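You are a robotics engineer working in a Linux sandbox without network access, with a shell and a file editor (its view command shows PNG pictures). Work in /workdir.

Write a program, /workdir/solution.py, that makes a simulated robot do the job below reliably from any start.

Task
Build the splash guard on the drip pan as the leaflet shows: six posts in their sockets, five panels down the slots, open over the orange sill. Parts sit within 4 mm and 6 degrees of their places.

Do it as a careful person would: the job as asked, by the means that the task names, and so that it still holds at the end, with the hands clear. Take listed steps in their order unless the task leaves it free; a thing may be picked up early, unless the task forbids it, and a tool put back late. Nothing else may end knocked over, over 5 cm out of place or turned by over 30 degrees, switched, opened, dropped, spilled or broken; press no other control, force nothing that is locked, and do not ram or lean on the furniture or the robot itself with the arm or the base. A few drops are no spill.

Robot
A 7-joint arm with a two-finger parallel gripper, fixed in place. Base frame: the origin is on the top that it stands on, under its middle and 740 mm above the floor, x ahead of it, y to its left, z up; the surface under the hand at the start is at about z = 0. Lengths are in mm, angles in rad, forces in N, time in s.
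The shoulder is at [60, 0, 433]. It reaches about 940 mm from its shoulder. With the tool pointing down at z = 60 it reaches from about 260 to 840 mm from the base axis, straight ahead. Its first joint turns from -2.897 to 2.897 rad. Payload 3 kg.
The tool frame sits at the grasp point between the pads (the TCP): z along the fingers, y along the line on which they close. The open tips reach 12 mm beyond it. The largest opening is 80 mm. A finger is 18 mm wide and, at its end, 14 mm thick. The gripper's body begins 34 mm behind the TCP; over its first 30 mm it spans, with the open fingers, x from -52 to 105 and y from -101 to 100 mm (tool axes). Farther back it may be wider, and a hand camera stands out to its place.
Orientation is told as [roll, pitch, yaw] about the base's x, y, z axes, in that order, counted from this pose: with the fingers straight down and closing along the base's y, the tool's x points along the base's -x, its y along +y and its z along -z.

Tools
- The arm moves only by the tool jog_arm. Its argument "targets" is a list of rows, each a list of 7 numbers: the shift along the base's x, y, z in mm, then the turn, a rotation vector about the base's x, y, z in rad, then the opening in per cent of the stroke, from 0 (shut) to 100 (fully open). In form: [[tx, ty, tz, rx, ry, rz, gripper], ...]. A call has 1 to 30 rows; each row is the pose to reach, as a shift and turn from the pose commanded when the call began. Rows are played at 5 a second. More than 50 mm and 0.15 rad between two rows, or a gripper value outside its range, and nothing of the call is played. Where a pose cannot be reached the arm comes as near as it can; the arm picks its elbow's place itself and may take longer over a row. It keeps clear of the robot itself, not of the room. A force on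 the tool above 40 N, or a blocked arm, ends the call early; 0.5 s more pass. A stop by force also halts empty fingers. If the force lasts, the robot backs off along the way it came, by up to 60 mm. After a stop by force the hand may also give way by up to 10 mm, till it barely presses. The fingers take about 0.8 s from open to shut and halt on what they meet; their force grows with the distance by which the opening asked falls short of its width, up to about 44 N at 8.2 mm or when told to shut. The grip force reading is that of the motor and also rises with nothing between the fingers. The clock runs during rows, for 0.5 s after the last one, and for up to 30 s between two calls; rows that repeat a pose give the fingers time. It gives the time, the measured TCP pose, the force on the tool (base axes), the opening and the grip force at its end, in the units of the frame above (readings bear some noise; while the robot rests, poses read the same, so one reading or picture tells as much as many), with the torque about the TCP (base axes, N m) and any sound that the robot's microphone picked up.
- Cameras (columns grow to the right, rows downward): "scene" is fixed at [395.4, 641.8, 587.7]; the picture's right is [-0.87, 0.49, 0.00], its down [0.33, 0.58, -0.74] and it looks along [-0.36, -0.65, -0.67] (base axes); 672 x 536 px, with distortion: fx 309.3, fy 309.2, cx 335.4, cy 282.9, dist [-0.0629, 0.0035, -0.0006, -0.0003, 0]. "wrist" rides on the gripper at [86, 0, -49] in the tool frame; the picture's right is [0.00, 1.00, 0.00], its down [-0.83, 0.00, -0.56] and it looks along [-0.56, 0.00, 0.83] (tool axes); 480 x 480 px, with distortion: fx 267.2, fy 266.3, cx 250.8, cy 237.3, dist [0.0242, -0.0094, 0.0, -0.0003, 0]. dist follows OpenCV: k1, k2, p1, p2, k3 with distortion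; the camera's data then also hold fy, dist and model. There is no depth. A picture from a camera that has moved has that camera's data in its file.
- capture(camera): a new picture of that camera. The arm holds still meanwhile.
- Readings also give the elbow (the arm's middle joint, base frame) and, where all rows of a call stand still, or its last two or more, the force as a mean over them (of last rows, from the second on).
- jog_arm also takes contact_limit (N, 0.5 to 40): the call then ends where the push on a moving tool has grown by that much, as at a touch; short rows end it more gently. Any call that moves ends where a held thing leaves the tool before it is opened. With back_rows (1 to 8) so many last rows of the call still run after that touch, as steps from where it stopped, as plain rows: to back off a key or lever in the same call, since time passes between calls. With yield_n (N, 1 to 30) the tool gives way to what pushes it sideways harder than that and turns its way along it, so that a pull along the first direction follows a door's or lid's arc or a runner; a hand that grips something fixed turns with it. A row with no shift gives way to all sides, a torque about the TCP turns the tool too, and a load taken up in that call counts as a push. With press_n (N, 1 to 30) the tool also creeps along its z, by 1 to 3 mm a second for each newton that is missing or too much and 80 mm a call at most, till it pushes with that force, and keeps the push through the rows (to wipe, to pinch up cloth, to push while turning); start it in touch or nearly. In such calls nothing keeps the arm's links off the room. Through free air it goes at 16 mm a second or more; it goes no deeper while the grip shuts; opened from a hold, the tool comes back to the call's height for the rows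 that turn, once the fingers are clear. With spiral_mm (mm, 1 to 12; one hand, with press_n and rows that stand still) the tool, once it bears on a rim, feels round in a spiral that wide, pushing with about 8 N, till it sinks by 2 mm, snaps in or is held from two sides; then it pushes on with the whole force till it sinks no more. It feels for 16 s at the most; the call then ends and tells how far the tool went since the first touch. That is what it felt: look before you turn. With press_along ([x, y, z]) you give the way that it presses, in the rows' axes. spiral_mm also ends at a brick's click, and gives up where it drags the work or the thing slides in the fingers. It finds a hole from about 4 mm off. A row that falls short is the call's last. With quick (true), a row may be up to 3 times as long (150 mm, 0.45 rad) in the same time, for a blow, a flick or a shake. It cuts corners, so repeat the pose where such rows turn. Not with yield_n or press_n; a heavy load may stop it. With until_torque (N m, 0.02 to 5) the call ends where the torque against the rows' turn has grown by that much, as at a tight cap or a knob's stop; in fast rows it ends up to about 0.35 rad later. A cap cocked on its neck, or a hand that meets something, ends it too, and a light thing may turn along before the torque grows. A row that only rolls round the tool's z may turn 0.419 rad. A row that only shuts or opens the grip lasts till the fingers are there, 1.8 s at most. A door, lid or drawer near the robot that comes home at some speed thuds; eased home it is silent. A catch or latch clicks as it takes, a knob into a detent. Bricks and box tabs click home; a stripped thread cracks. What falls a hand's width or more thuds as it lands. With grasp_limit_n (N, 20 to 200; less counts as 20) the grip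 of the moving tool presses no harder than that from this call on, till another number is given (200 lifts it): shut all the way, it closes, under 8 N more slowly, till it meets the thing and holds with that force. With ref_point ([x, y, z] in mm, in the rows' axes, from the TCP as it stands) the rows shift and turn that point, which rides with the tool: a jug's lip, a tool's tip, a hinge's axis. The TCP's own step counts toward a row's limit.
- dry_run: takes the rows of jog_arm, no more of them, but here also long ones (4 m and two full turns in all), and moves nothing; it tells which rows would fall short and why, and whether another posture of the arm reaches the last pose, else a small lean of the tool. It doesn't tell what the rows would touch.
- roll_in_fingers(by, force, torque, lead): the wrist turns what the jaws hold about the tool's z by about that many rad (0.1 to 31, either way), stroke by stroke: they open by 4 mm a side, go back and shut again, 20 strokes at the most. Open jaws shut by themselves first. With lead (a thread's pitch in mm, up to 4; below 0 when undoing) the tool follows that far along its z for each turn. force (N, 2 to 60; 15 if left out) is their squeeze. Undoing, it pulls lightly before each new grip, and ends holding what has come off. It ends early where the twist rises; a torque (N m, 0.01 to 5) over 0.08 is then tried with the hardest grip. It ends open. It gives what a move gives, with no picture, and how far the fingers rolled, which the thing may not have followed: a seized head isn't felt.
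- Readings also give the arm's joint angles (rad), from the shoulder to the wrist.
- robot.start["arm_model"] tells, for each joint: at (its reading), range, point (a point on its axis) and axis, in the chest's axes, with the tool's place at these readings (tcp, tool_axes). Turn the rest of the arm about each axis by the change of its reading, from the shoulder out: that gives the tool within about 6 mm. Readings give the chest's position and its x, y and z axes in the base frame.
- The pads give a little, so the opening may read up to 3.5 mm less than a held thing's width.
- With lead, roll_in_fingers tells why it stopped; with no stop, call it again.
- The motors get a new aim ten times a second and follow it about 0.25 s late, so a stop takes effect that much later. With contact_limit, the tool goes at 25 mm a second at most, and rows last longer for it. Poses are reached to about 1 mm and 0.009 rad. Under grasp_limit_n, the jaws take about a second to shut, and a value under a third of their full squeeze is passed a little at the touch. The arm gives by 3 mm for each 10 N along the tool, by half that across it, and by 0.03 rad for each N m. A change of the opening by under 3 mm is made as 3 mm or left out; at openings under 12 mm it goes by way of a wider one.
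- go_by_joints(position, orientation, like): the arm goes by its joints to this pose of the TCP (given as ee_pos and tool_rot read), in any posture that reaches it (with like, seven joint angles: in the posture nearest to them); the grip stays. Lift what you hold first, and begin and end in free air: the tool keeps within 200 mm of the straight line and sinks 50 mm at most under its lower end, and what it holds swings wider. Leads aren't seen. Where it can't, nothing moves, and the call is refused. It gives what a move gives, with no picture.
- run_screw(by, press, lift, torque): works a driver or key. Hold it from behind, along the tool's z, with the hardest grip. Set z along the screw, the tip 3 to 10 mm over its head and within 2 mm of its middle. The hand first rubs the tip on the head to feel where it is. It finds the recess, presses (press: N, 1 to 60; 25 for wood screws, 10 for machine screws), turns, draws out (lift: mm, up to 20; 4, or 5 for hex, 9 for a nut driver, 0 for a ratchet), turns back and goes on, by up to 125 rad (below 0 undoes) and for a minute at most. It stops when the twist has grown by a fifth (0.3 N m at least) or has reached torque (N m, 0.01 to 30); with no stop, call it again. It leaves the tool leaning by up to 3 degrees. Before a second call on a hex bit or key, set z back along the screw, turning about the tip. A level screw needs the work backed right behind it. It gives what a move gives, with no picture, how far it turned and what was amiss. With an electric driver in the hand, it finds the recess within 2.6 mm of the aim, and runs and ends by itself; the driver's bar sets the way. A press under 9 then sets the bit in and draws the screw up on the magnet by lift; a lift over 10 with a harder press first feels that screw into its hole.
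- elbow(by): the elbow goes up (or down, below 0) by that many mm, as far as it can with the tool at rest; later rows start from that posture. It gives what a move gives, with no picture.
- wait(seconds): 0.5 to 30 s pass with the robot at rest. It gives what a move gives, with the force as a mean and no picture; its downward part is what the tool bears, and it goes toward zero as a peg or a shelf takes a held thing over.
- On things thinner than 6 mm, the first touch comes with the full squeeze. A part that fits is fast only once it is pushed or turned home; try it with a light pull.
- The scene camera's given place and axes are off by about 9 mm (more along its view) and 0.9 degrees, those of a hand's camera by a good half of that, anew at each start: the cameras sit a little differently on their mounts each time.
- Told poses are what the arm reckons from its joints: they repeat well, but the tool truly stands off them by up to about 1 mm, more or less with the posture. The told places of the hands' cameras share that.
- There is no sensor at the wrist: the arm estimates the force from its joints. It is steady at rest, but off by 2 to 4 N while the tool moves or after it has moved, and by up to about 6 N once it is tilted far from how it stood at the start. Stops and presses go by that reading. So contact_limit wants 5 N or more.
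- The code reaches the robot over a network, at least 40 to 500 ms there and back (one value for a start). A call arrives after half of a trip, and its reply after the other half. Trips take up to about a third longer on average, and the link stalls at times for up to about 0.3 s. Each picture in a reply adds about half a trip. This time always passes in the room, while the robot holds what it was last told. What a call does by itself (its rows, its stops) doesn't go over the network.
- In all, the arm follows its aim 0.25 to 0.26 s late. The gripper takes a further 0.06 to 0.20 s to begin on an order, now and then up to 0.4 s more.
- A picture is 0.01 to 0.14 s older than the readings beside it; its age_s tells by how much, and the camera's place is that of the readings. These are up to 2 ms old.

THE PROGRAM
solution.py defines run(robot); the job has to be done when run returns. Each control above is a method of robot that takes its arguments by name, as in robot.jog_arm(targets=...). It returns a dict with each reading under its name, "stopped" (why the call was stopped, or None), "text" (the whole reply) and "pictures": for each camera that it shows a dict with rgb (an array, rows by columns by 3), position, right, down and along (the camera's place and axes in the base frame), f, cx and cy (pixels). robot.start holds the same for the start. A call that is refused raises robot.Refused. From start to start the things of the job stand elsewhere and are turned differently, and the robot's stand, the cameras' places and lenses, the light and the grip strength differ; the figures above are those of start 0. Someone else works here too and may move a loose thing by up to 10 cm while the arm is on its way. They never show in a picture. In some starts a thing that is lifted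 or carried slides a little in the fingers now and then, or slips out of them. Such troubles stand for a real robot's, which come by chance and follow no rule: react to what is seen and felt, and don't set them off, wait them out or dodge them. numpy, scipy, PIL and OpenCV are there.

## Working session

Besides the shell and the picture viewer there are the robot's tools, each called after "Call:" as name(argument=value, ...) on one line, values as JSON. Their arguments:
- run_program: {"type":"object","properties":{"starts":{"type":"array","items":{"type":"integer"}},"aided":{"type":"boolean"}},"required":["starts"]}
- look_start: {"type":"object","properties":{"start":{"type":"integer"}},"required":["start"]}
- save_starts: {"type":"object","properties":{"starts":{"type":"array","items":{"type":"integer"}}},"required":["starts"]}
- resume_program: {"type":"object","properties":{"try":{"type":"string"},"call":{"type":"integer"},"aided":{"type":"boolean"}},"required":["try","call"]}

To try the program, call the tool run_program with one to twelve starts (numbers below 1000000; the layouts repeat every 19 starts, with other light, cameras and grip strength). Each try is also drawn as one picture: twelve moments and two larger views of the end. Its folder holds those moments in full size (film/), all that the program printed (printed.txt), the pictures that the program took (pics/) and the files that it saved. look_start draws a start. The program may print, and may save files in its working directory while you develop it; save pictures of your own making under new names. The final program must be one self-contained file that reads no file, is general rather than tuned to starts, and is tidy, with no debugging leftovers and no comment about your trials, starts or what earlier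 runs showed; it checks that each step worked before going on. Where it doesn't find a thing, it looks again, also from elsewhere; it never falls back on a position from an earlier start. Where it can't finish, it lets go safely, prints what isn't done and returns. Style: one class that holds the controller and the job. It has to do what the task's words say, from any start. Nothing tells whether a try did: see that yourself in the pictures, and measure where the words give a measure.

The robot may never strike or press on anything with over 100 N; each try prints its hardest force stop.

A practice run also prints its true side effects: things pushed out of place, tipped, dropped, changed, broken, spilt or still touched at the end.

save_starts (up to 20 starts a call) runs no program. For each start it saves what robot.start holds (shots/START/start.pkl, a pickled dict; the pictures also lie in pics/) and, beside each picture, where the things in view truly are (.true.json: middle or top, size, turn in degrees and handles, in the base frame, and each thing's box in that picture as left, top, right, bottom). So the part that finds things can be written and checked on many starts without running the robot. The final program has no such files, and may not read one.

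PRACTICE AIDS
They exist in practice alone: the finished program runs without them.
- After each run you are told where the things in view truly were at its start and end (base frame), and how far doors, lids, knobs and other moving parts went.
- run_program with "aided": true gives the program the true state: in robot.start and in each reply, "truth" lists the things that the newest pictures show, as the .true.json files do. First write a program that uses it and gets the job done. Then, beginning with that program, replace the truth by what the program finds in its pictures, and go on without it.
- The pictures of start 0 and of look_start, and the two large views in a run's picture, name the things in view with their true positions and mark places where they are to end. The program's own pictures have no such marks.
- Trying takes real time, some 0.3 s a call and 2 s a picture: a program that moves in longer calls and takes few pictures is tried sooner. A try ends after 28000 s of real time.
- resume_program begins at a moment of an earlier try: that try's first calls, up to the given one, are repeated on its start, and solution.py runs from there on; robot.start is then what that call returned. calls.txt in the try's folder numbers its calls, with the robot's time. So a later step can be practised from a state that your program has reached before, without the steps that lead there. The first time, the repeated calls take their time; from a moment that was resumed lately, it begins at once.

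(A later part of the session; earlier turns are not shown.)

```bash
cd /workdir && cat src/10_head.py src/40_job.py src/42_handling.py
```

```text
"""Builds the splash guard: six posts into the pan's sockets, then five panels down their slots."""
import math
from itertools import islice, product
from types import SimpleNamespace as Record

import cv2
import numpy as np
from scipy import ndimage
from scipy.optimize import least_squares, linprog
from scipy.spatial.transform import Rotation

# The kit (mm).
BOARD_Z = 8.0
RIM_Z = 32.0
PAN_FLOOR_Z, PAN_INSIDE, PAN_OUTSIDE = 12.0, 100.0, 134.0
SOCKET_CIRCLE = 135.0
DISC_RADIUS = 13.3
POST_RADIUS = 12.0
POST_BODY = 85.0
POST_FOOT = 17.0
NOTCH_HALF = 3.8
CORE_RADIUS = 2.1
PANEL_LENGTH, PANEL_THICK, PANEL_HEIGHT, PANEL_CHAMFER = 125.0, 3.0, 80.0, 3.05
HOLDER_TOP_Z = 111.0
RACK_TOP_Z = 88.0

# The workplace, in the frame of the kit's board: x from the holder to the rack, y to the wall.
HOLDER_AT = np.array([-305.0, -5.0, 0.0])
HOLDER_GRID = np.array([(x, y) for x in (-65.0, 0.0, 65.0) for y in (-45.0, 45.0)])
PAN_AT = np.array([0.0, -70.0, RIM_Z])
RACK_AT = np.array([300.0, -4.0, 0.0])
FIXTURES = np.array([[(-2000, 12, 648), (2000, 2000, 2000)],       # the shelf
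                     [(-2000, 160, 616), (2000, 2000, 2000)],      # its brackets
                     [(-2000, 368, -200), (2000, 2000, 2000)]])    # the wall
BENCH = np.array([[(-2000, -2000, -200), (2000, 2000, 28)]])
LEAFLET_STEPS = np.array([[(-225, foot, 0), (225, 330, top)] for foot, top in ((171, 90), (217, 177), (264, 265))])
GROUND = np.array([[(-440, -160, 0), (440, 160, BOARD_Z)],         # the board
                   [(-400, -80, 0), (-210, 70, 26)],               # the holder
                   [(247, -120, 0), (263, 112, 28)],               # the rails of the rack
                   [(337, -120, 0), (353, 112, 28)]], float)
SPARE_SPOTS = [(-305, -120), (-250, -120), (-250, 112), (-175, 40)]
GUARD_BOX = np.array([(-150, -150, -RIM_Z), (150, 150, POST_BODY)])
LEAFLET = np.array([(x, 171 + 140 * t, 265 * t) for x in np.linspace(-225, 225, 31) for t in np.linspace(0, 1, 21)])

# The hand's body in the tool frame, as boxes (lower and upper corner) and as points on their edges.
HAND_BOXES = np.array([[(-32, -102, -110), (32, 102, -34)],
                       [(-52, -35, -110), (105, 35, -34)],
                       [(-48, -48, -290), (48, 48, -110)]], float)
HAND_POINTS = np.array([low + (high - low) * np.roll((share, a, b), axis) for low, high in HAND_BOXES
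                        for axis in range(3) for a in (0, 1) for b in (0, 1) for share in np.linspace(0, 1, 13)])
CAMERA_AT = np.array([86.0, 0.0, -49.0])
STROKE = 80.0
FINGER_TIP = 10.3
FINGER_END = 12.0
MAST_AT = np.array([-234.0, 165.0])     # the camera mast on the robot's stand, in the base frame

OVERSHOOT = 2.5     # a part is aimed this far below its seat
SEATED = 2.5        # and counts as home if it stands no prouder than this
PATIENCE = 12       # steps in a row that may pass without a further part in place
SHOVE = 19.0        # how far a leaning panel is pushed along, to free a corner of the one behind it
PINCH_ROLL = 0.122  # the hand's roll while one finger pushes a lying panel and the other rides over it

UP = np.array([0.0, 0.0, 1.0])
DOWNWARD = np.diag([-1.0, 1.0, -1.0])
ALL_ROUND = np.arange(12) * np.pi / 6


# ---------------------------------------------------------------- poses

def turn(vector):
    return Rotation.from_rotvec(vector).as_matrix()


def turn_vector(matrix):
    return Rotation.from_matrix(matrix).as_rotvec()


def turn_between(a, b):
    """Rotation vectors that turn the directions a onto the directions b."""
    normal = np.cross(a, b)
    sine = np.linalg.norm(normal, axis=-1, keepdims=True)
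    return normal / (sine + 1e-9) * np.arctan2(sine, (a * b).sum(-1, keepdims=True))


def pose(position=(0, 0, 0), rotation=None):
    frame = np.eye(4)
    frame[:3, 3] = position
    if rotation is not None:
        frame[:3, :3] = rotation
    return frame


def upright(position, yaw):
    return pose(position, turn(UP * yaw))


def yaw_of(frame):
    return math.atan2(frame[1, 0], frame[0, 0])


def heading(angle):
    angle = np.asarray(angle, float)
    return np.stack([np.cos(angle), np.sin(angle), np.zeros_like(angle)], -1)


def apply(frame, points):
    return np.asarray(points, float) @ frame[:3, :3].T + frame[:3, 3]


def inverse(frame):
    return pose(-frame[:3, :3].T @ frame[:3, 3], frame[:3, :3].T)


def shifted(frame, shift):
    return pose(frame[:3, 3] + shift, frame[:3, :3])


def nudged(frame, change):
    """The frame after a shift and a turn in its own axes."""
    return frame @ pose(change[:3], turn(change[3:6]))


def between(a, b, share):
    """The frame that share of the way from a to b."""
    spin = turn_vector(b[:3, :3] @ a[:3, :3].T)
    return pose(a[:3, 3] + share * (b[:3, 3] - a[:3, 3]), turn(share * spin) @ a[:3, :3])


def gap(a, b):
    """Distance and angle between two frames."""
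    return np.linalg.norm(a[:3, 3] - b[:3, 3]), np.linalg.norm(turn_vector(a[:3, :3] @ b[:3, :3].T))


def hand_pose(position, yaw, tilt=0.0):
    """The tool with its camera looking towards yaw; a positive tilt raises the camera."""
    return pose(position, turn(UP * yaw) @ turn([0, tilt, 0]) @ DOWNWARD)


def finger_box(opening):
    return np.array([(-9, -opening / 2 - 14, -34), (9, opening / 2 + 14, FINGER_END)])


def finger_ends(opening, margin=0.0):
    return np.array([(x, side * (opening / 2 + y), FINGER_END) for side in (-1, 1)
                     for x in (-9 - margin, 0, 9 + margin) for y in (-margin, 7, 14 + margin)])


def box_distance(points, boxes):
    """Distance from each point to the nearest of the boxes; negative inside."""
    outside = np.maximum(boxes[:, 0] - points[..., None, :], points[..., None, :] - boxes[:, 1])
    return (np.linalg.norm(np.maximum(outside, 0), axis=-1) + np.minimum(outside.max(-1), 0)).min(-1)


# ---------------------------------------------------------------- kinematics

def arm_chain(start):
    model = start["arm_model"]
    chest = pose(start["chest position"], np.array(start["chest axes"], float).T)
    axes = np.array(model["axis"]) @ chest[:3, :3].T
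    low, high = np.array(model["range"]).T
    tool = pose(model["tcp"], Rotation.from_matrix(np.array(model["tool_axes"]).T).as_matrix())
    return Record(at=np.array(model["at"]), low=low, high=high, points=apply(chest, model["point"]),
                  axes=axes / np.linalg.norm(axes, axis=1, keepdims=True), tool=chest @ tool)


def forward(chain, joints):
    """Tool frames, joint places and joint axes for rows of joint angles."""
    count = len(joints)
    rotation, shift = np.tile(np.eye(3), (count, 1, 1)), np.zeros((count, 3))
    places, axes = np.empty((count, 7, 3)), np.empty((count, 7, 3))
    for j in range(7):
        places[:, j] = rotation @ chain.points[j] + shift
        axes[:, j] = rotation @ chain.axes[j]
        rotation = rotation @ turn(np.outer(joints[:, j] - chain.at[j], chain.axes[j]))
        shift = places[:, j] - rotation @ chain.points[j]
    tools = np.tile(np.eye(4), (count, 1, 1))
    tools[:, :3, :3] = rotation @ chain.tool[:3, :3]
    tools[:, :3, 3] = rotation @ chain.tool[:3, 3] + shift
    return tools, places, axes


def solve_joints(chain, targets, joints, rounds):
    """Joint angles that reach the targets by least joint motion, and what they miss them by (mm)."""
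    lever = 300.0
    for _ in range(rounds):
        tools, places, axes = forward(chain, joints)
        error = np.c_[(targets[..., :3, 3] - tools[:, :3, 3]) / lever,
                      turn_vector(targets[..., :3, :3] @ tools[:, :3, :3].transpose(0, 2, 1))]
        jacobian = np.concatenate([np.cross(axes, tools[:, None, :3, 3] - places) / lever, axes], 2)
        normal = jacobian.transpose(0, 2, 1) @ jacobian + 1e-3 * np.eye(6)
        step = (jacobian @ np.linalg.solve(normal, error[..., None]))[..., 0]
        step *= np.minimum(1, 0.4 / (np.abs(step).max(1, keepdims=True) + 1e-9))
        joints = np.clip(joints + step, chain.low, chain.high)
    return joints, np.linalg.norm(error, axis=1) * lever


def seed_joints(chain, target):
    """A spread of postures from which to search for the target: elbow up or aside, wrist inside or outside."""
    offset = target[:3, 3] - chain.points[0]
    bearing = math.atan2(offset[1], offset[0])
    seeds = np.array([(bearing + swing, lean, -swing, bend, twist, nod, 0.0) for swing in np.linspace(-1.5, 1.5, 9)
                      for lean, bend, twist, nod in ((0.4, 2.2, 0.0, 0.9), (0.8, 2.2, 0.9 * swing, 0.9),
                                                     (0.2, 2.7, 2.4, -0.2), (0.2, 2.7, -2.4, -0.2))])
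    wanted = target[:3, 0] @ forward(chain, seeds)[0][:, :3, :3]
    middle = (chain.low[6] + chain.high[6]) / 2
    seeds[:, 6] = (np.arctan2(wanted[:, 1], wanted[:, 0]) - middle + np.pi) % (2 * np.pi) + middle - np.pi
    scatter = np.random.default_rng(0).normal(0, (0.5, 0.4, 0.5, 0.3, 1.2, 0.4, 0.8), (3, *seeds.shape))
    return np.clip(np.vstack([seeds, *(seeds + scatter)]), chain.low, chain.high)


def arm_spheres(places, axes):
    """Centres and radii of spheres that cover the elbow, the forearm and the wrist."""
    elbow, wrist, flange = places[:, 3], places[:, 4], places[:, 6]
    along, aside = axes[:, 4], axes[:, 5]
    top = wrist + along * ((elbow - wrist) * along).sum(1, keepdims=True)
    centres = [elbow + 60 * axes[:, 3], elbow - 60 * axes[:, 3], places[:, 2], top, top + 60 * along,
               top + 130 * along, top + 200 * along + 30 * aside, top + 290 * along + 75 * aside,
               wrist + 80 * aside, wrist, flange - 130 * axes[:, 6]]
    return np.stack(centres, 1), np.array([62, 62, 65, 62, 64, 64, 74, 60, 62, 66, 60.0])


    def sight_corners(self, view, half):
        """Where the view shows the pan's corners, each by its empty socket or by the top of its post."""
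        corners = {}
        for number, socket in enumerate(SOCKETS):
            if number in self.posts.placed:
                frame = locate_post(view, self.seat(self.posts, number), half)
            else:
                frame = locate_disc(view, self.pan @ socket, half)
            if frame is not None:
                corners[number] = np.r_[frame[:2, 3], RIM_Z]
        return corners

    def track_pan(self, view, seat):
        """Brings the pan's frame up to date, trusting most the corners next to the seat; tells how far it has moved."""
        corners = self.sight_corners(view, 8)
        places = apply(self.pan, SOCKET_PLACES)
        distances = np.linalg.norm((places - seat[:3, 3])[:, :2], axis=1)
        bearers = set(np.flatnonzero(distances < SOCKET_CIRCLE * 0.6))
        if len(corners) < len(bearers) or not bearers & set(corners):
            raise Setback("the pan is not where it was")
        seen = np.array([corners.get(number, place) for number, place in enumerate(places)])
        weights = [math.exp(-distance / 50) if number in corners else 1e-4 for number, distance in enumerate(distances)]
        self.pan = align(SOCKET_PLACES, seen, weights)
        return np.linalg.norm(apply(self.pan, SOCKET_PLACES) - places, axis=1).max()

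    def find_pan(self):
        """Finds the pan anew, wherever it has been moved, and returns a picture of it."""
        for place in [self.pan[:3, 3]] + [apply(self.board, PAN_AT + (x, -40, 0)) for x in (0, -120, 120)]:
            for view in self.views_of(place, 340, 130):
                pan = search_pan(view, place, 300, 6, least=4)
                if pan is not None:
                    self.pan = pan
                    return view
        raise Setback("the pan is not to be seen")

    def fit_board(self, posts):
        """Corrects the board's frame by the posts in its holder; beyond doubt if they span the whole grid of holes."""
        seen, holes = np.array([post[:3, 3] * (1, 1, 0) for post in posts]), np.c_[HOLDER_GRID, np.zeros(6)]
        local = apply(inverse(self.board), seen)
        middle = (local.min(0) + local.max(0)) / 2
        distances = np.linalg.norm(local[:, None] - middle - holes, axis=2)
        if len(posts) > 2 and distances.min(1).max() < 20:
            self.board, self.board_doubt = align(HOLDER_AT + holes[distances.argmin(1)], seen), 0.0
        elif self.board_doubt:
            self.board = self.board @ pose(middle - HOLDER_AT)

    def survey(self, kind, views, spot):
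        """The parts that stand ready, from as many of the views as it takes to find one for each empty seat."""
        parts, seats = [], [self.seat(kind, number) for number in range(len(kind.seats))]
        for view in views:
            for part in spot(view):
                if min(gap(part, other)[0] for other in parts + seats) > 25:
                    parts.append(part)
            if len(parts) >= len(self.empty_seats(kind)):
                break
        return parts

    def survey_holder(self):
        """The posts that stand in the holder, nearest first."""
        centre = apply(self.board, HOLDER_AT + UP * HOLDER_TOP_Z)
        posts = self.survey(self.posts, self.views_of(centre, 220, 90), lambda view: standing_posts(view, centre))
        if posts:
            self.fit_board(posts)
        return sorted(posts, key=self.reach_to)

    def survey_rack(self):
        """The panels that stand in the rack, farthest first."""
        rack = self.board @ pose(RACK_AT + UP * RACK_TOP_Z)
        views = (view for lead, angles in ((110, (-90, 90)), (50, (-120, -60, 60, 120)))
                 for view in islice(self.views_of(rack[:3, 3], 230, lead, yaw_of(rack) + np.radians(angles)), 1))
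        panels = self.survey(self.panels, views, lambda view: standing_panels(view, rack))
        return sorted(panels, key=self.reach_to, reverse=True)

    def reach_to(self, frame):
        return np.linalg.norm((frame[:3, 3] - self.chain.points[0])[:2])

    # ------------------------------------------------------------ handling a part

    def misses_at(self, frame):
        """How often a grip has failed at about this place."""
        return sum(np.linalg.norm(place - frame[:3, 3]) < 20 for place in self.misses)

    def grip(self, kind, part, tool=None):
        """Shuts the fingers on the part, which they meet as the tool would in that pose."""
        self.set_opening(0)
        self.held = Record(kind=kind, frame=inverse(self.tool if tool is None else tool) @ part)
        self.held.home = self.tool @ self.held.frame
        self.check_grip()
        self.misses = [place for place in self.misses if np.linalg.norm(place - part[:3, 3]) > 55]

    def check_grip(self):
        if abs(self.width - self.held.kind.thickness) > 2:
            raise Setback(f"the {self.held.kind.name} is not in the fingers")

    def fetch(self, kind, part, seat, look_again=True):
        """Takes a part from the stock, with a grip that also suits the seat."""
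        self.misses.append(part[:3, 3])
        paths, costs = zip(*(self.seat_path(kind, seat, inverse(grasp)) for grasp in kind.grasps))
        seating = self.path_costs(paths, costs).reshape(-1, len(kind.turns)).min(1).repeat(len(kind.turns))
        paths = [self.lift_path(kind, part, grasp) for grasp in kind.grasps]
        taking = kind.grasp_costs + self.crowding([path[0] for path in paths], part)
        choice = self.travel_to_best(paths, taking + seating)
        self.opening = kind.opening
        self.glide(paths[choice][2 if kind is self.posts else -1])
        seen = kind.locate(self.look(), part, 8) if look_again else part
        if seen is None and self.misses_at(part) % 5 == 2:
            seen = part
        if seen is None or (kind is self.panels and gap(seen, part)[1] > 0.05):
            raise Setback(f"the {kind.name} does not stand as it seemed to")
        path = self.lift_path(kind, seen, kind.grasps[choice])
        self.glide(path[1])
        self.glide(path[0], step=5, contact_limit=12)
        self.grip(kind, seen)
        kind.stock = [other for other in kind.stock if other is not part]
        self.glide(path[1], path[-1])
        self.sight_held(self.look())

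    def sight_held(self, view):
        """Finds how the part sits in the fingers now, and tells by what angle it has turned there."""
        self.check_grip()
        before = self.held.frame
        frame, mark = fit_held(view, self.held.kind, before)
        if mark > 0.3:
            self.held.frame = frame
        return gap(before, self.held.frame)[1]

    def lower(self, height, limit=8):
        """Lowers the tool to that height, or till something stops it; tells how far above the height it ends."""
        for _ in range(3):
            before = self.tool[2, 3]
            self.jog(shifted(self.aim, UP * (height - self.aim[2, 3])), step=4, contact_limit=limit)
            if self.tool[2, 3] < height + 5 or self.tool[2, 3] > before - 1.5:
                break
        return self.tool[2, 3] - height

    def let_go(self):
        """Opens the fingers. A pinched panel fills their stroke, so they are peeled off it, the lower one first."""
        kind, self.held = self.held.kind, None
        if kind is not self.pinched:
            return self.set_opening(kind.opening - 4)
        self.set_opening(STROKE)
        side = 1 if self.aim[2, 1] > 0 else -1
        pivot = pose((0, side * STROKE / 2, FINGER_TIP))
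        peeled = [self.aim @ pivot @ pose(rotation=turn([side * angle, 0, 0])) @ inverse(pivot)
                  for angle in (0.08, 0.16, 0.24)]
        clear = shifted(peeled[-1], 5 * side * self.aim[:3, 1])
        self.glide(*peeled, clear, shifted(clear, -25 * self.aim[:3, 2]), step=10)

    def rest_at(self, frames):
        """Lowers the held part to the frame that suits the arm best; returns the shifts that lead up again."""
        kind = self.held.kind
        paths = [self.lift_path(kind, frame, inverse(self.held.frame)) for frame in frames]
        path = paths[self.travel_to_best(paths, self.crowding([path[0] for path in paths]))]
        self.glide(path[1])
        if self.lower(path[0][2, 3] - 2 * OVERSHOOT, 6) > 12 and kind is not self.pinched:
            self.bear_down(spiral_mm=8)
        if self.tool[2, 3] > path[0][2, 3] + 7:
            raise Setback(f"the {kind.name} does not come to rest")
        self.lost_at = (self.tool @ self.held.frame)[:3, 3]
        return [(frame - path[0])[:3, 3] for frame in (path[1], path[-1])]

    def set_down(self, frames):
        shifts = self.rest_at(frames)
        self.let_go()
        self.glide(*(shifted(self.aim, shift) for shift in shifts))

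    def put_back(self):
        """Returns the held part, if there is one, to where it was taken from."""
        if self.held:
            self.set_down([self.held.home @ turned for turned in self.held.kind.turns])
            self.posts.stock = self.panels.stock = None

    def insert(self, kind, number, turned, dither):
        """Sights the seat and lowers the held part into it. Tells how proud it stands, or None if it stays out."""
        for _ in range(3):
            self.glide(self.seat_path(kind, self.seat(kind, number) @ turned, self.held.frame)[0][2])
            view = self.look()
            swivel = self.sight_held(view)
            moved_by = 0.0 if kind is self.pinched else self.track_pan(view, self.seat(kind, number))
            if swivel < 0.04 and moved_by < 6:
                break
        seat = self.seat(kind, number) @ pose((*dither, 0)) @ turned
        (bottom, mouth, _, _), _ = self.seat_path(kind, seat, self.held.frame)
        self.glide(shifted(mouth, UP * 8), mouth)
        short = self.lower(bottom[2, 3] - OVERSHOOT) - OVERSHOOT
        self.check_grip()
        if short < 9:
            return self.tool[2, 3] - (seat @ inverse(self.held.frame))[2, 3]
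        self.glide(shifted(mouth, UP * 8), step=15)
        return None

    def install(self, number):
        """Puts the held part into that seat and makes sure that it sits there."""
        kind = self.held.kind
        plans = [self.seat_path(kind, self.seat(kind, number) @ turned, self.held.frame) for turned in kind.turns]
        turned = kind.turns[self.travel_to_best(*zip(*plans))]
        for dither in kind.dithers:
            proud = self.insert(kind, number, turned, dither)
            if proud is not None:
                break
        else:
            raise Setback(f"the {kind.name} does not enter its seat")
        (_, mouth, hover, top), _ = self.seat_path(kind, self.seat(kind, number) @ turned, self.held.frame)
        kind.placed.add(number)
        self.let_go()
        if proud > SEATED:
            self.glide(shifted(self.aim, UP * (top[2, 3] - self.aim[2, 3])))
            self.press_home(kind, number)
        else:
            self.glide(shifted(self.aim, UP * max(32, mouth[2, 3] - self.aim[2, 3])), hover)
        if not (self.shows_seated(kind, number, self.look()) or self.is_seated(kind, number)):
            raise Setback(f"the {kind.name} is not seen in its seat")

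    def shows_seated(self, kind, number, view):
        seat = self.seat(kind, number)
        part = kind.locate(view, seat, 6)
        return part is not None and np.linalg.norm(apply(part - seat, kind.corners), axis=1).max() < 7

    def is_seated(self, kind, number):
        return any(self.shows_seated(kind, number, view) for view in self.views_of_seat(self.seat(kind, number)))

    def views_of_seat(self, seat):
        return self.views_of(seat[:3, 3], 190, 70, yaw_of(seat) + np.array([2, -2, 1, -1, 3, -3]) * np.pi / 4)

    def press_home(self, kind, number):
        """Pushes a part that stands proud down with the shut fingers, and feels that it is home."""
        seat = self.seat(kind, number)
        self.set_opening(0)
        for offset in kind.press_at:
            tools = [seat @ hand_pose((offset, 0, FINGER_TIP + 9 * tilt), quarter * np.pi / 2, tilt)
                     for tilt in (0.0, 0.4) for quarter in range(4)]
            paths = [[shifted(tool, UP * height) for height in (0, 40, 85, 110)] for tool in tools]
            path = paths[self.travel_to_best(paths, np.repeat((0, 8), 4) + self.crowding([path[1] for path in paths]))]
            self.glide(path[2])
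            proud = self.lower(path[0][2, 3] - OVERSHOOT, 14) - OVERSHOOT
            self.glide(path[-1])
            if proud < SEATED + 1:
                return
        kind.placed.remove(number)
        self.lost_at = seat[:3, 3]
        raise Setback(f"the {kind.name} does not go home")
```

```bash
cd /workdir && cat src/44_recovery.py src/48_work.py
```

```text
    # ------------------------------------------------------------ recovering a part that has fallen

    def find_fallen(self, kind):
        """The lying frame of a part that is neither in the stock nor in a seat."""
        taken = np.array([(frame @ kind.lying)[:3, 3] for frame in self.standing_parts(kind)] + [-1000 * UP])

        def is_free(frames):
            places = frames[:, :3, 3]
            local = apply(inverse(self.board), places)
            lowest = places[:, 2] - np.abs(frames[:, 2, :3]) @ kind.extent - kind.thickness / 2
            return ((np.linalg.norm((places[:, None] - taken) * (1, 1, 0.4), axis=2).min(1) > 26) & (lowest > -6)
                    & (box_distance(local, LEAFLET_STEPS[:1] + [(0, 20, 0), (0, 0, 200)]) > 0)
                    & (np.linalg.norm((places - self.chain.points[0])[:, :2], axis=1) > 150))

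        best, best_mark, store = None, 0.6, apply(self.board, np.mean(kind.store, 0))
        around = [apply(self.board, (x, y, 0)) for y in (-150, 120) for x in (-480, -180, 180, 480)]
        for place in [store if self.lost_at is None else self.lost_at, store, self.pan[:3, 3]] + around:
            yaws = ALL_ROUND + self.random.random() * ALL_ROUND[1]
            views = list(self.views_of(np.r_[place[:2], 20], 300, 130, yaws))
            if len(views) < 2:
                continue
            lying, mark = search_fallen(views, kind, place, 220, is_free, self.random)
            for turned in (0.0, np.pi / 12):
                if mark > 0.4:
                    close = [*self.views_of(lying[:3, 3], 210, 110, yaws + turned), *views][:3]
                    lying, mark = search_fallen(close, kind, lying[:3, 3], 70, is_free, self.random)
                    if mark > best_mark:
                        best, best_mark = lying, mark
                    if best_mark > 0.7:
                        return best
        if best is None:
            raise Setback(f"a {kind.name} is not to be found")
        return best

    def room_round(self, points):
        """How far the points keep from everything tall, as seen from above."""
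        return np.linalg.norm((points[:, None] - self.obstacles())[..., :2], axis=2).min()

    def spare_spots(self):
        """Ways to lay a post on the board beside the holder, with level and free ground round it."""
        spots = [self.board @ upright((x, y, BOARD_Z), yaw) for x, y in SPARE_SPOTS for yaw in ALL_ROUND]
        areas = [plan_grid(spot, 60, 25, 10).reshape(-1, 3) for spot in spots]
        return [spot @ pose(POST_RADIUS * UP) @ inverse(POST_LYING) for spot, area in zip(spots, areas)
                if (self.ground_under(area) == BOARD_Z).all() and self.room_round(area) > 25]

    def stand_up(self, lying):
        """Returns a lying post to the holder. If it lies aslant or ill for that, it is first laid beside the holder."""
        kind, opening = self.posts, 36.0
        ground = self.ground_under(apply(lying, [(-30, 0, 0), (45, 0, 0)]))
        is_flat = ground[0] == ground[1] and -9 < lying[2, 3] - POST_RADIUS - ground[0] < 5
        if is_flat:
            lying = upright(np.r_[lying[:2, 3], ground[0] + POST_RADIUS], yaw_of(lying))
        part = lying @ inverse(POST_LYING)
        leans = [*product([0], (-0.31, 0, 0.35, 0.66)), *product([np.pi], (-0.31, -0.14, 0, 0.35, 0.55))]
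        styles = list(product((37, 20, 0, -20), leans))
        grasps = [POST_LYING @ hand_pose((offset, 0, 3 + 5 * abs(tilt)), yaw, tilt) for offset, (yaw, tilt) in styles]
        paths = [self.lift_path(kind, part, grasp) for grasp in grasps]
        costs = self.crowding([path[0] for path in paths], opening=opening)
        costs += [abs(offset - 20) / 40 for offset, _ in styles]
        costs[[self.ground_room(path[0], finger_ends(opening)) < 0 for path in paths]] = np.inf
        standing = [self.board @ upright(HOLDER_AT + (*hole, HOLDER_TOP_Z), yaw)
                    for hole in HOLDER_GRID for yaw in ALL_ROUND]
        onward = np.full(len(grasps), np.inf)
        for k in np.flatnonzero(np.isfinite(self.path_costs(paths, costs))):
            if is_flat and grasps[k][2, 2] < 0.01 and np.isfinite(onward).sum() < 3:
                ends = [self.lift_path(kind, frame, grasps[k]) for frame in standing]
                onward[k] = self.path_costs(ends, self.crowding([end[0] for end in ends])).min()
        self.misses.append(lying[:3, 3])
        choice = self.travel_to_best(paths, costs + np.minimum(onward, 100))
        self.opening = opening
        self.glide(paths[choice][1])
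        self.lower(paths[choice][0][2, 3])
        self.grip(kind, part)
        self.glide(paths[choice][1], paths[choice][-1])
        self.set_down(standing if np.isfinite(onward[choice]) else self.spare_spots())
        kind.stock = None

    def resting(self, lying, load=(0, 0, 0)):
        """The frame in which the ground bears a panel that lies at this place and is pressed down at that point."""
        heights = self.ground_under(apply(lying, PANEL_FACE)) + PANEL_THICK / 2
        slope_x, slope_y, height = linprog(load + UP, -PANEL_FACE - UP, -heights, bounds=(None, None)).x
        slant = turn(np.arctan([slope_y, -slope_x, 0]))
        return upright(np.r_[lying[:2, 3], height], yaw_of(lying)) @ pose(rotation=slant)

    def settled(self, lying):
        """The frame in which a panel was seen, corrected by how the ground there can bear it."""
        rests = [self.resting(shifted(lying, shift)) for shift in [0 * UP, *5 * heading(np.arange(8) * np.pi / 4)]]
        best = min(rests, key=lambda rest: np.dot(gap(rest, lying), (1, 80)))
        return shifted(best, (lying - best)[:3, 3] * (1, 1, 0)) if np.dot(gap(best, lying), (1, 80)) < 14 else lying

    def pinch_plans(self, lying):
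        """Ways to pinch a lying panel: for each its poses, as a function of roll, push and depth, a path and a cost.

        It costs more if the panel lies aslant, and more again if it may rock or tip as it is pushed.
        """
        def tipping(frame, load):
            return np.linalg.norm(self.resting(frame, load)[:3, 2] - lying[:3, 2])

        part, plans = lying @ inverse(PANEL_LYING), []
        rocking = max(tipping(lying, 0.45 * load) for load in PRESS_POINTS[1:])
        for half in HALVES:
            edge = lying @ half @ pose((0, -PANEL_HEIGHT / 2, PANEL_THICK / 2))
            unrest = 60 * np.linalg.norm(lying[:2, 2]) + 40 * rocking + 15 * self.misses_at(lying)
            unrest += 100 * max(tipping(shifted(lying, push * edge[:3, 1]), half[:3, 1] * reach)
                                for push, reach in ((8, 38), (22, 0)))
            for yaw, tilt in product((0, np.pi), (0, 0.2, -0.2)):
                hand = hand_pose((0, STROKE / 2, FINGER_END * math.cos(tilt) - 9 * abs(tilt)), yaw, tilt)

                def poses(roll, push, depth, edge=edge, hand=hand):
                    return shifted(edge @ pose(-depth * UP, turn([roll, 0, 0])) @ hand, push * edge[:3, 1] * (1, 1, 0))

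                start, end = poses(PINCH_ROLL, -6, 1), poses(0, 16, 3)
                room, spare = (min(self.ground_room(tool, finger_ends(STROKE, margin)) for tool in (start, end))
                               for margin in (0, 5))
                cost = self.crowding([start, end], opening=STROKE).max()
                cost += 10 * abs(tilt) + 1.5 * np.clip(7 - spare, 0, 10)
                path = self.lift_path(self.panels, part, inverse(part) @ start)
                plans.append((poses, [end] + path, cost + unrest if room > -2 else np.inf))
        ways, paths, costs = zip(*plans)
        return ways, paths, np.array(costs)

    def slides_freely(self, lying, load, end):
        """Whether a lying panel, pressed down at that point, gets to the end without running into anything."""
        distance, angle = gap(*(upright(frame[:3, 3], yaw_of(frame)) for frame in (lying, end)))
        room = min(self.room_round(apply(lying, PANEL_FACE)) - 2, 6)
        frames = [between(lying, end, share) for share in np.linspace(0, 1, 2 + int((distance + 70 * angle) / 8))]
        for here, there in zip(frames, frames[1:]):
            resting = self.resting(here, load)
            before = apply(resting, 1.06 * PANEL_FACE)
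            after = apply(there @ inverse(here), before)
            is_blocked = (self.ground_under(after) > np.maximum(before[:, 2] + 4, self.ground_under(before))).any()
            turns_aslant = angle > 0.1 and resting[2, 2] < 0.999
            if is_blocked or turns_aslant or self.room_round(apply(there, PANEL_FACE)) < room:
                return False
        return True

    def drag_plans(self, lying, load, end):
        """Paths on which the fingertips slide a lying panel, their costs, and the opening: wide if it is to turn."""
        spin = np.angle(np.exp(1j * (yaw_of(end) - yaw_of(lying))))
        opening, yaws = (60.0, (3, 9)) if abs(spin) > 0.1 else (0.0, range(12))
        first, last = (apply(self.resting(frame, load), load) + UP * (FINGER_END + 2) for frame in (lying, end))
        part, paths, costs = lying @ inverse(PANEL_LYING), [], []
        for tilt, yaw in product((0.0, 0.35, 0.7), yaw_of(lying) + np.array(yaws) * np.pi / 6):
            start, stop = hand_pose(first, yaw, tilt), hand_pose(last, yaw + spin, tilt)
            trail = [between(stop, start, share) for share in (0.0, 0.33, 0.67)]
            paths.append(trail + self.lift_path(self.panels, part, inverse(part) @ start))
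            costs.append(self.crowding(trail + [start], opening=opening).max() + 6 * tilt)
        return paths, costs, opening

    def rack_rests(self):
        """Frames in which a panel lies squarely across both rails, with room for the fingers between them."""
        return [self.board @ pose(RACK_AT + (0, y, GROUND[-1, 1, 2] + PANEL_THICK / 2)) @ half
                for y in (-40, -10, 20, 50) for half in HALVES]

    def better_place(self, lying):
        """Where to press on a lying panel and where to slide it for an easier pinch; None if it lies best as it is."""
        best, least = None, self.path_costs(*self.pinch_plans(lying)[1:]).min()
        if least < 10:
            return None
        loads = [load for load in PRESS_POINTS if self.path_costs(*self.drag_plans(lying, load, lying)[:2]).min() < 60]
        shifts = (10 + 190 * self.random.random((400, 1)) ** 2) * heading(self.random.uniform(0, 2 * np.pi, 400))
        spins = self.random.uniform(-1.6, 1.6, 400) * (self.random.random(400) < 0.6) * (lying[2, 2] > 0.999)
        ends = [self.resting(upright(lying[:3, 3] + shift, yaw_of(lying) + spin)) for shift, spin in zip(shifts, spins)]
        ends += [rest for rest in self.rack_rests() if rest[:3, 0] @ lying[:3, 0] > 0]
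        plans = [self.pinch_plans(end)[1:] for end in ends]
        efforts = [5 + np.dot(gap(lying, end), (1 / 30, 1)) for end in ends]
        guesses = [effort + 3 + costs.min() + max(340 - self.reach_to(end), 0) / 5
                   for effort, (_, costs), end in zip(efforts, plans, ends)]
        for k in np.argsort(guesses):
            free = [load for load in loads if guesses[k] < least and self.slides_freely(lying, load, ends[k])]
            cost = efforts[k] + self.path_costs(*plans[k]).min() if free else np.inf
            for load in free:
                if cost < least and self.path_costs(*self.drag_plans(lying, load, ends[k])[:2]).min() < 60:
                    best, least = (load, ends[k]), cost
        return best

    def drag(self, lying, load, end):
        """Slides a lying panel along under the fingertips."""
        paths, costs, opening = self.drag_plans(lying, load, end)
        stop, _, _, start, above, *_, top = paths[self.travel_to_best(paths, costs)]
        self.opening = opening
        self.glide(above)
        self.lower(start[2, 3] - 12, 6)
        self.bear_down(shifted(stop, UP * (self.aim - stop)[2, 3]), contact_limit=22)
        self.lost_at = end[:3, 3]
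        self.glide(shifted(self.aim, 30 * UP), shifted(self.aim, (top - start)[:3, 3]))

    def pinch(self, lying):
        """Takes a lying panel by its long edges: one finger pushes it on till the other drops past its far edge."""
        ways, paths, costs = self.pinch_plans(lying)
        choice = self.travel_to_best(paths, costs)
        poses = ways[choice]
        self.misses.append(lying[:3, 3])
        self.opening = STROKE
        self.glide(shifted(poses(PINCH_ROLL, -6, 0), 14 * UP))
        self.jog(poses(PINCH_ROLL, -6, 5), step=2, contact_limit=6)
        depth = (poses(PINCH_ROLL, -6, 0) - self.tool)[:3, 3] @ lying[:3, 2]
        if depth < -2:
            raise Setback("the finger does not get beside the panel")
        levelling = [poses(PINCH_ROLL * (1 - share), 5 + 4 * share, depth + 1.7 * share)
                     for share in np.linspace(0, 1, 8)]
        self.jog(poses(PINCH_ROLL, -6, depth), *levelling, step=3)
        self.jog(poses(0, 16, depth + 3.2), step=1)
        if self.force[2] > 18:
            raise Setback("the other finger does not get beside the panel")
        depth += 3.2 + np.clip(self.ground_room(self.aim, finger_ends(STROKE)) - 4, 0, 5)
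        self.jog(poses(0, 16, depth), step=1, contact_limit=15)
        self.grip(self.pinched, lying @ inverse(PANEL_LYING), poses(0, 0, max(depth - 1.5, PANEL_THICK)))
        self.glide(shifted(self.aim, 30 * UP), paths[choice][-1])
        if depth < 9:
            self.deepen()
        self.sight_held(self.look())

    def deepen(self):
        """Rests a panel that is pinched by the very fingertips on the rails, and slides the fingers farther past it."""
        shifts = self.rest_at([rest @ inverse(PANEL_LYING) for rest in self.rack_rests()])
        part = self.tool @ self.held.frame
        self.set_opening(STROKE)
        self.jog(shifted(self.aim, -9 * UP), step=1, contact_limit=25)
        self.grip(self.pinched, part)
        self.glide(*(shifted(self.aim, shift) for shift in shifts))

    def level_cost(self, number):
        """What it costs to bring a pinched panel into that seat, with the hand lying level beside the guard."""
        kind, held = self.pinched, inverse(PANEL_LYING @ hand_pose((0, 0, FINGER_TIP), 0.0))
        plans = [self.seat_path(kind, self.seat(kind, number) @ turned, held) for turned in kind.turns]
        return self.path_costs(*zip(*plans)).min() + max(350 - self.reach_to(self.seat(kind, number)), 0) / 20

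    def reseat(self, lying):
        """Brings a lying panel into the empty seat that suits a level hand best."""
        kind = self.pinched
        cost, number = min((self.level_cost(number), number) for number in self.empty_seats(kind))
        if not np.isfinite(cost):
            raise OutOfReach("no empty seat leaves room for a level hand")
        for view in self.views_of_seat(self.seat(kind, number)):
            self.track_pan(view, self.seat(kind, number))
            break
        self.pinch(lying)
        self.install(number)

    def prop_of(self, part):
        """The frame of the panel in the rack against which this one leans, or None."""
        local = inverse(self.board) @ part
        is_leaning = part[2, 2] < 0.9 and abs(local[0, 0]) > 0.94 and abs(local[0, 3] - RACK_AT[0]) < 45
        is_propped = is_leaning and len(self.empty_seats(self.panels)) > 1
        return self.board @ pose((RACK_AT[0], local[1, 3], RACK_TOP_Z)) if is_propped else None

    def shove(self, part, prop):
        """Pushes a leaning panel along till a corner of its prop stands free, and tells where it is then."""
        offset, side = (inverse(prop) @ part)[0, 3], -np.sign(prop[:3, 1] @ part[:3, 2])
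        paths, ends = [], []
        for way, quarter in product((1, -1), range(4)):
            reach, aside = (PANEL_LENGTH / 2 + 14, 22) if quarter % 2 else (PANEL_LENGTH / 2 + 9, 34)
            first, last = way * offset + 10, min(way * offset, -SHOVE)
            start, stop = (prop @ hand_pose((way * (reach + x), side * aside, -24), quarter * np.pi / 2)
                           for x in (first, last))
            paths.append([stop] + self.lift_path(self.panels, prop, inverse(prop) @ start))
            ends.append(shifted(part, prop[:3, 0] * (way * last - offset)))
        choice = self.travel_to_best(paths, [self.crowding(path[:2], opening=0).max() for path in paths])
        stop, start, above, *_, top = paths[choice]
        self.opening = 0
        self.glide(shifted(above, 15 * UP))
        self.glide(start, stop, step=4, contact_limit=8)
        self.glide(start, above, top)
        return ends[choice]

    def take_leaning(self, lying):
        """Takes a panel that stands on an edge or, if another one props it up, that one."""
        kind = self.panels
        part = max((lying @ half @ inverse(PANEL_LYING) for half in HALVES), key=lambda frame: frame[2, 3])
        prop = self.prop_of(part)
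        kind.stock = [part @ pose(-4 * UP)] if prop is None else [prop, self.shove(part, prop)]
        self.fetch(kind, kind.stock[0], self.seat(*self.next_seat()), look_again=False)
        kind.stock = None

    def recover(self, kind):
        """Finds a part that has fallen and takes the next step towards its seat."""
        kind.stock = []
        lying = self.find_fallen(kind)
        self.lost_at = lying[:3, 3]
        if kind is self.posts:
            self.stand_up(lying)
        elif lying[2, 2] < 0.8:
            self.take_leaning(lying)
        else:
            lying = self.settled(lying)
            slide = self.better_place(lying)
            self.drag(lying, *slide) if slide else self.reseat(lying)

    # ------------------------------------------------------------ the job

    def inspect(self):
        """Looks which seats are filled: over the whole pan, and from close by wherever that comes as a surprise."""
        view = self.find_pan()
        for kind in (self.posts, self.panels):
            for number in range(len(kind.seats)):
                expected = number in kind.placed
                if self.shows_seated(kind, number, view) != expected and self.is_seated(kind, number) != expected:
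                    kind.placed ^= {number}

    def get_clear(self):
        """Raises the hand into free air from wherever it has stopped."""
        if self.held and abs(self.width - self.held.kind.thickness) > 2:
            self.held, self.lost_at = None, self.tool[:3, 3]
        if not self.held and self.width > 2:
            self.opening = min(max(self.width, 30), STROKE)
        self.jog(shifted(self.aim, UP * max(0, 215 - self.aim[2, 3])))

    def regain_footing(self):
        """After a setback: looks again at what may have changed."""
        self.get_clear()
        self.posts.stock = self.panels.stock = None
        if self.held and abs(self.held.home[2, 2]) < 0.6:
            self.put_back()
        if self.calibrated:
            self.inspect()

    def missing(self):
        return [(kind, number) for kind in (self.posts, self.panels) for number in self.empty_seats(kind)]

    def next_seat(self):
        """Posts come first, and seats near the wall. Those that a fallen panel could be brought to come last."""
        def urgency(number):
            awkwardness = min(self.level_cost(number), 20) if kind is self.panels else 0
            return awkwardness, (inverse(self.board) @ self.seat(kind, number))[1, 3]

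        kind = self.posts if self.empty_seats(self.posts) else self.panels
        return kind, max(self.empty_seats(kind), key=urgency)

    def take(self, kind, seat):
        """Gets a part into the fingers, or sees to one that has fallen if the stock has no more."""
        if not kind.stock:
            kind.stock = self.survey_holder() if kind is self.posts else self.survey_rack()
        part = min(kind.stock, key=self.misses_at, default=None)
        if part is not None and self.misses_at(part) % 5 < 2:
            return self.fetch(kind, part, seat)
        if part is not None:
            self.misses.append(part[:3, 3])
        self.recover(kind)

    def step(self):
        """Does the next piece of the job; tells whether all of it is done."""
        if not self.calibrated:
            self.find_board()
            self.find_pan()
            self.calibrate()
        if not self.missing():
            self.inspect()
            return not self.missing()
        kind, number = self.next_seat()
        if self.held and self.held.kind is not kind:
            self.put_back()
        if not self.held:
            self.take(kind, self.seat(kind, number))
        if self.held:
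            try:
                self.install(number)
            except OutOfReach:
                self.put_back()
                raise
        return False

    def release(self):
        """Sets the held part down on whatever lies below it."""
        if self.held:
            self.lower(BOARD_Z + FINGER_END, 6)
            self.let_go()

    def give_up(self):
        """Lets go safely and tells what is left to do."""
        for action in (self.get_clear, self.put_back, self.release, self.get_clear):
            try:
                action()
            except self.setbacks as setback:
                print(f"Setback: {setback}.")
        left = [f"{kind.name} {number + 1}" for kind, number in self.missing()]
        print("Not done:", f"not in place: {', '.join(left)}." if left else "the last look over the guard.")

    def build(self):
        """Works step by step, as long as setbacks are followed by progress."""
        patience, fewest, is_upset = PATIENCE, len(self.missing()), False
        while patience:
            patience -= 1
            try:
                if is_upset:
                    self.regain_footing()
                    is_upset = False
                if self.step():
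                    return print("The splash guard is built.")
            except self.setbacks as setback:
                print(f"Setback: {setback}.")
                is_upset = True
            if len(self.missing()) < fewest:
                patience, fewest = PATIENCE, len(self.missing())
        self.give_up()


def run(robot):
    GuardBuilder(robot).build()
```

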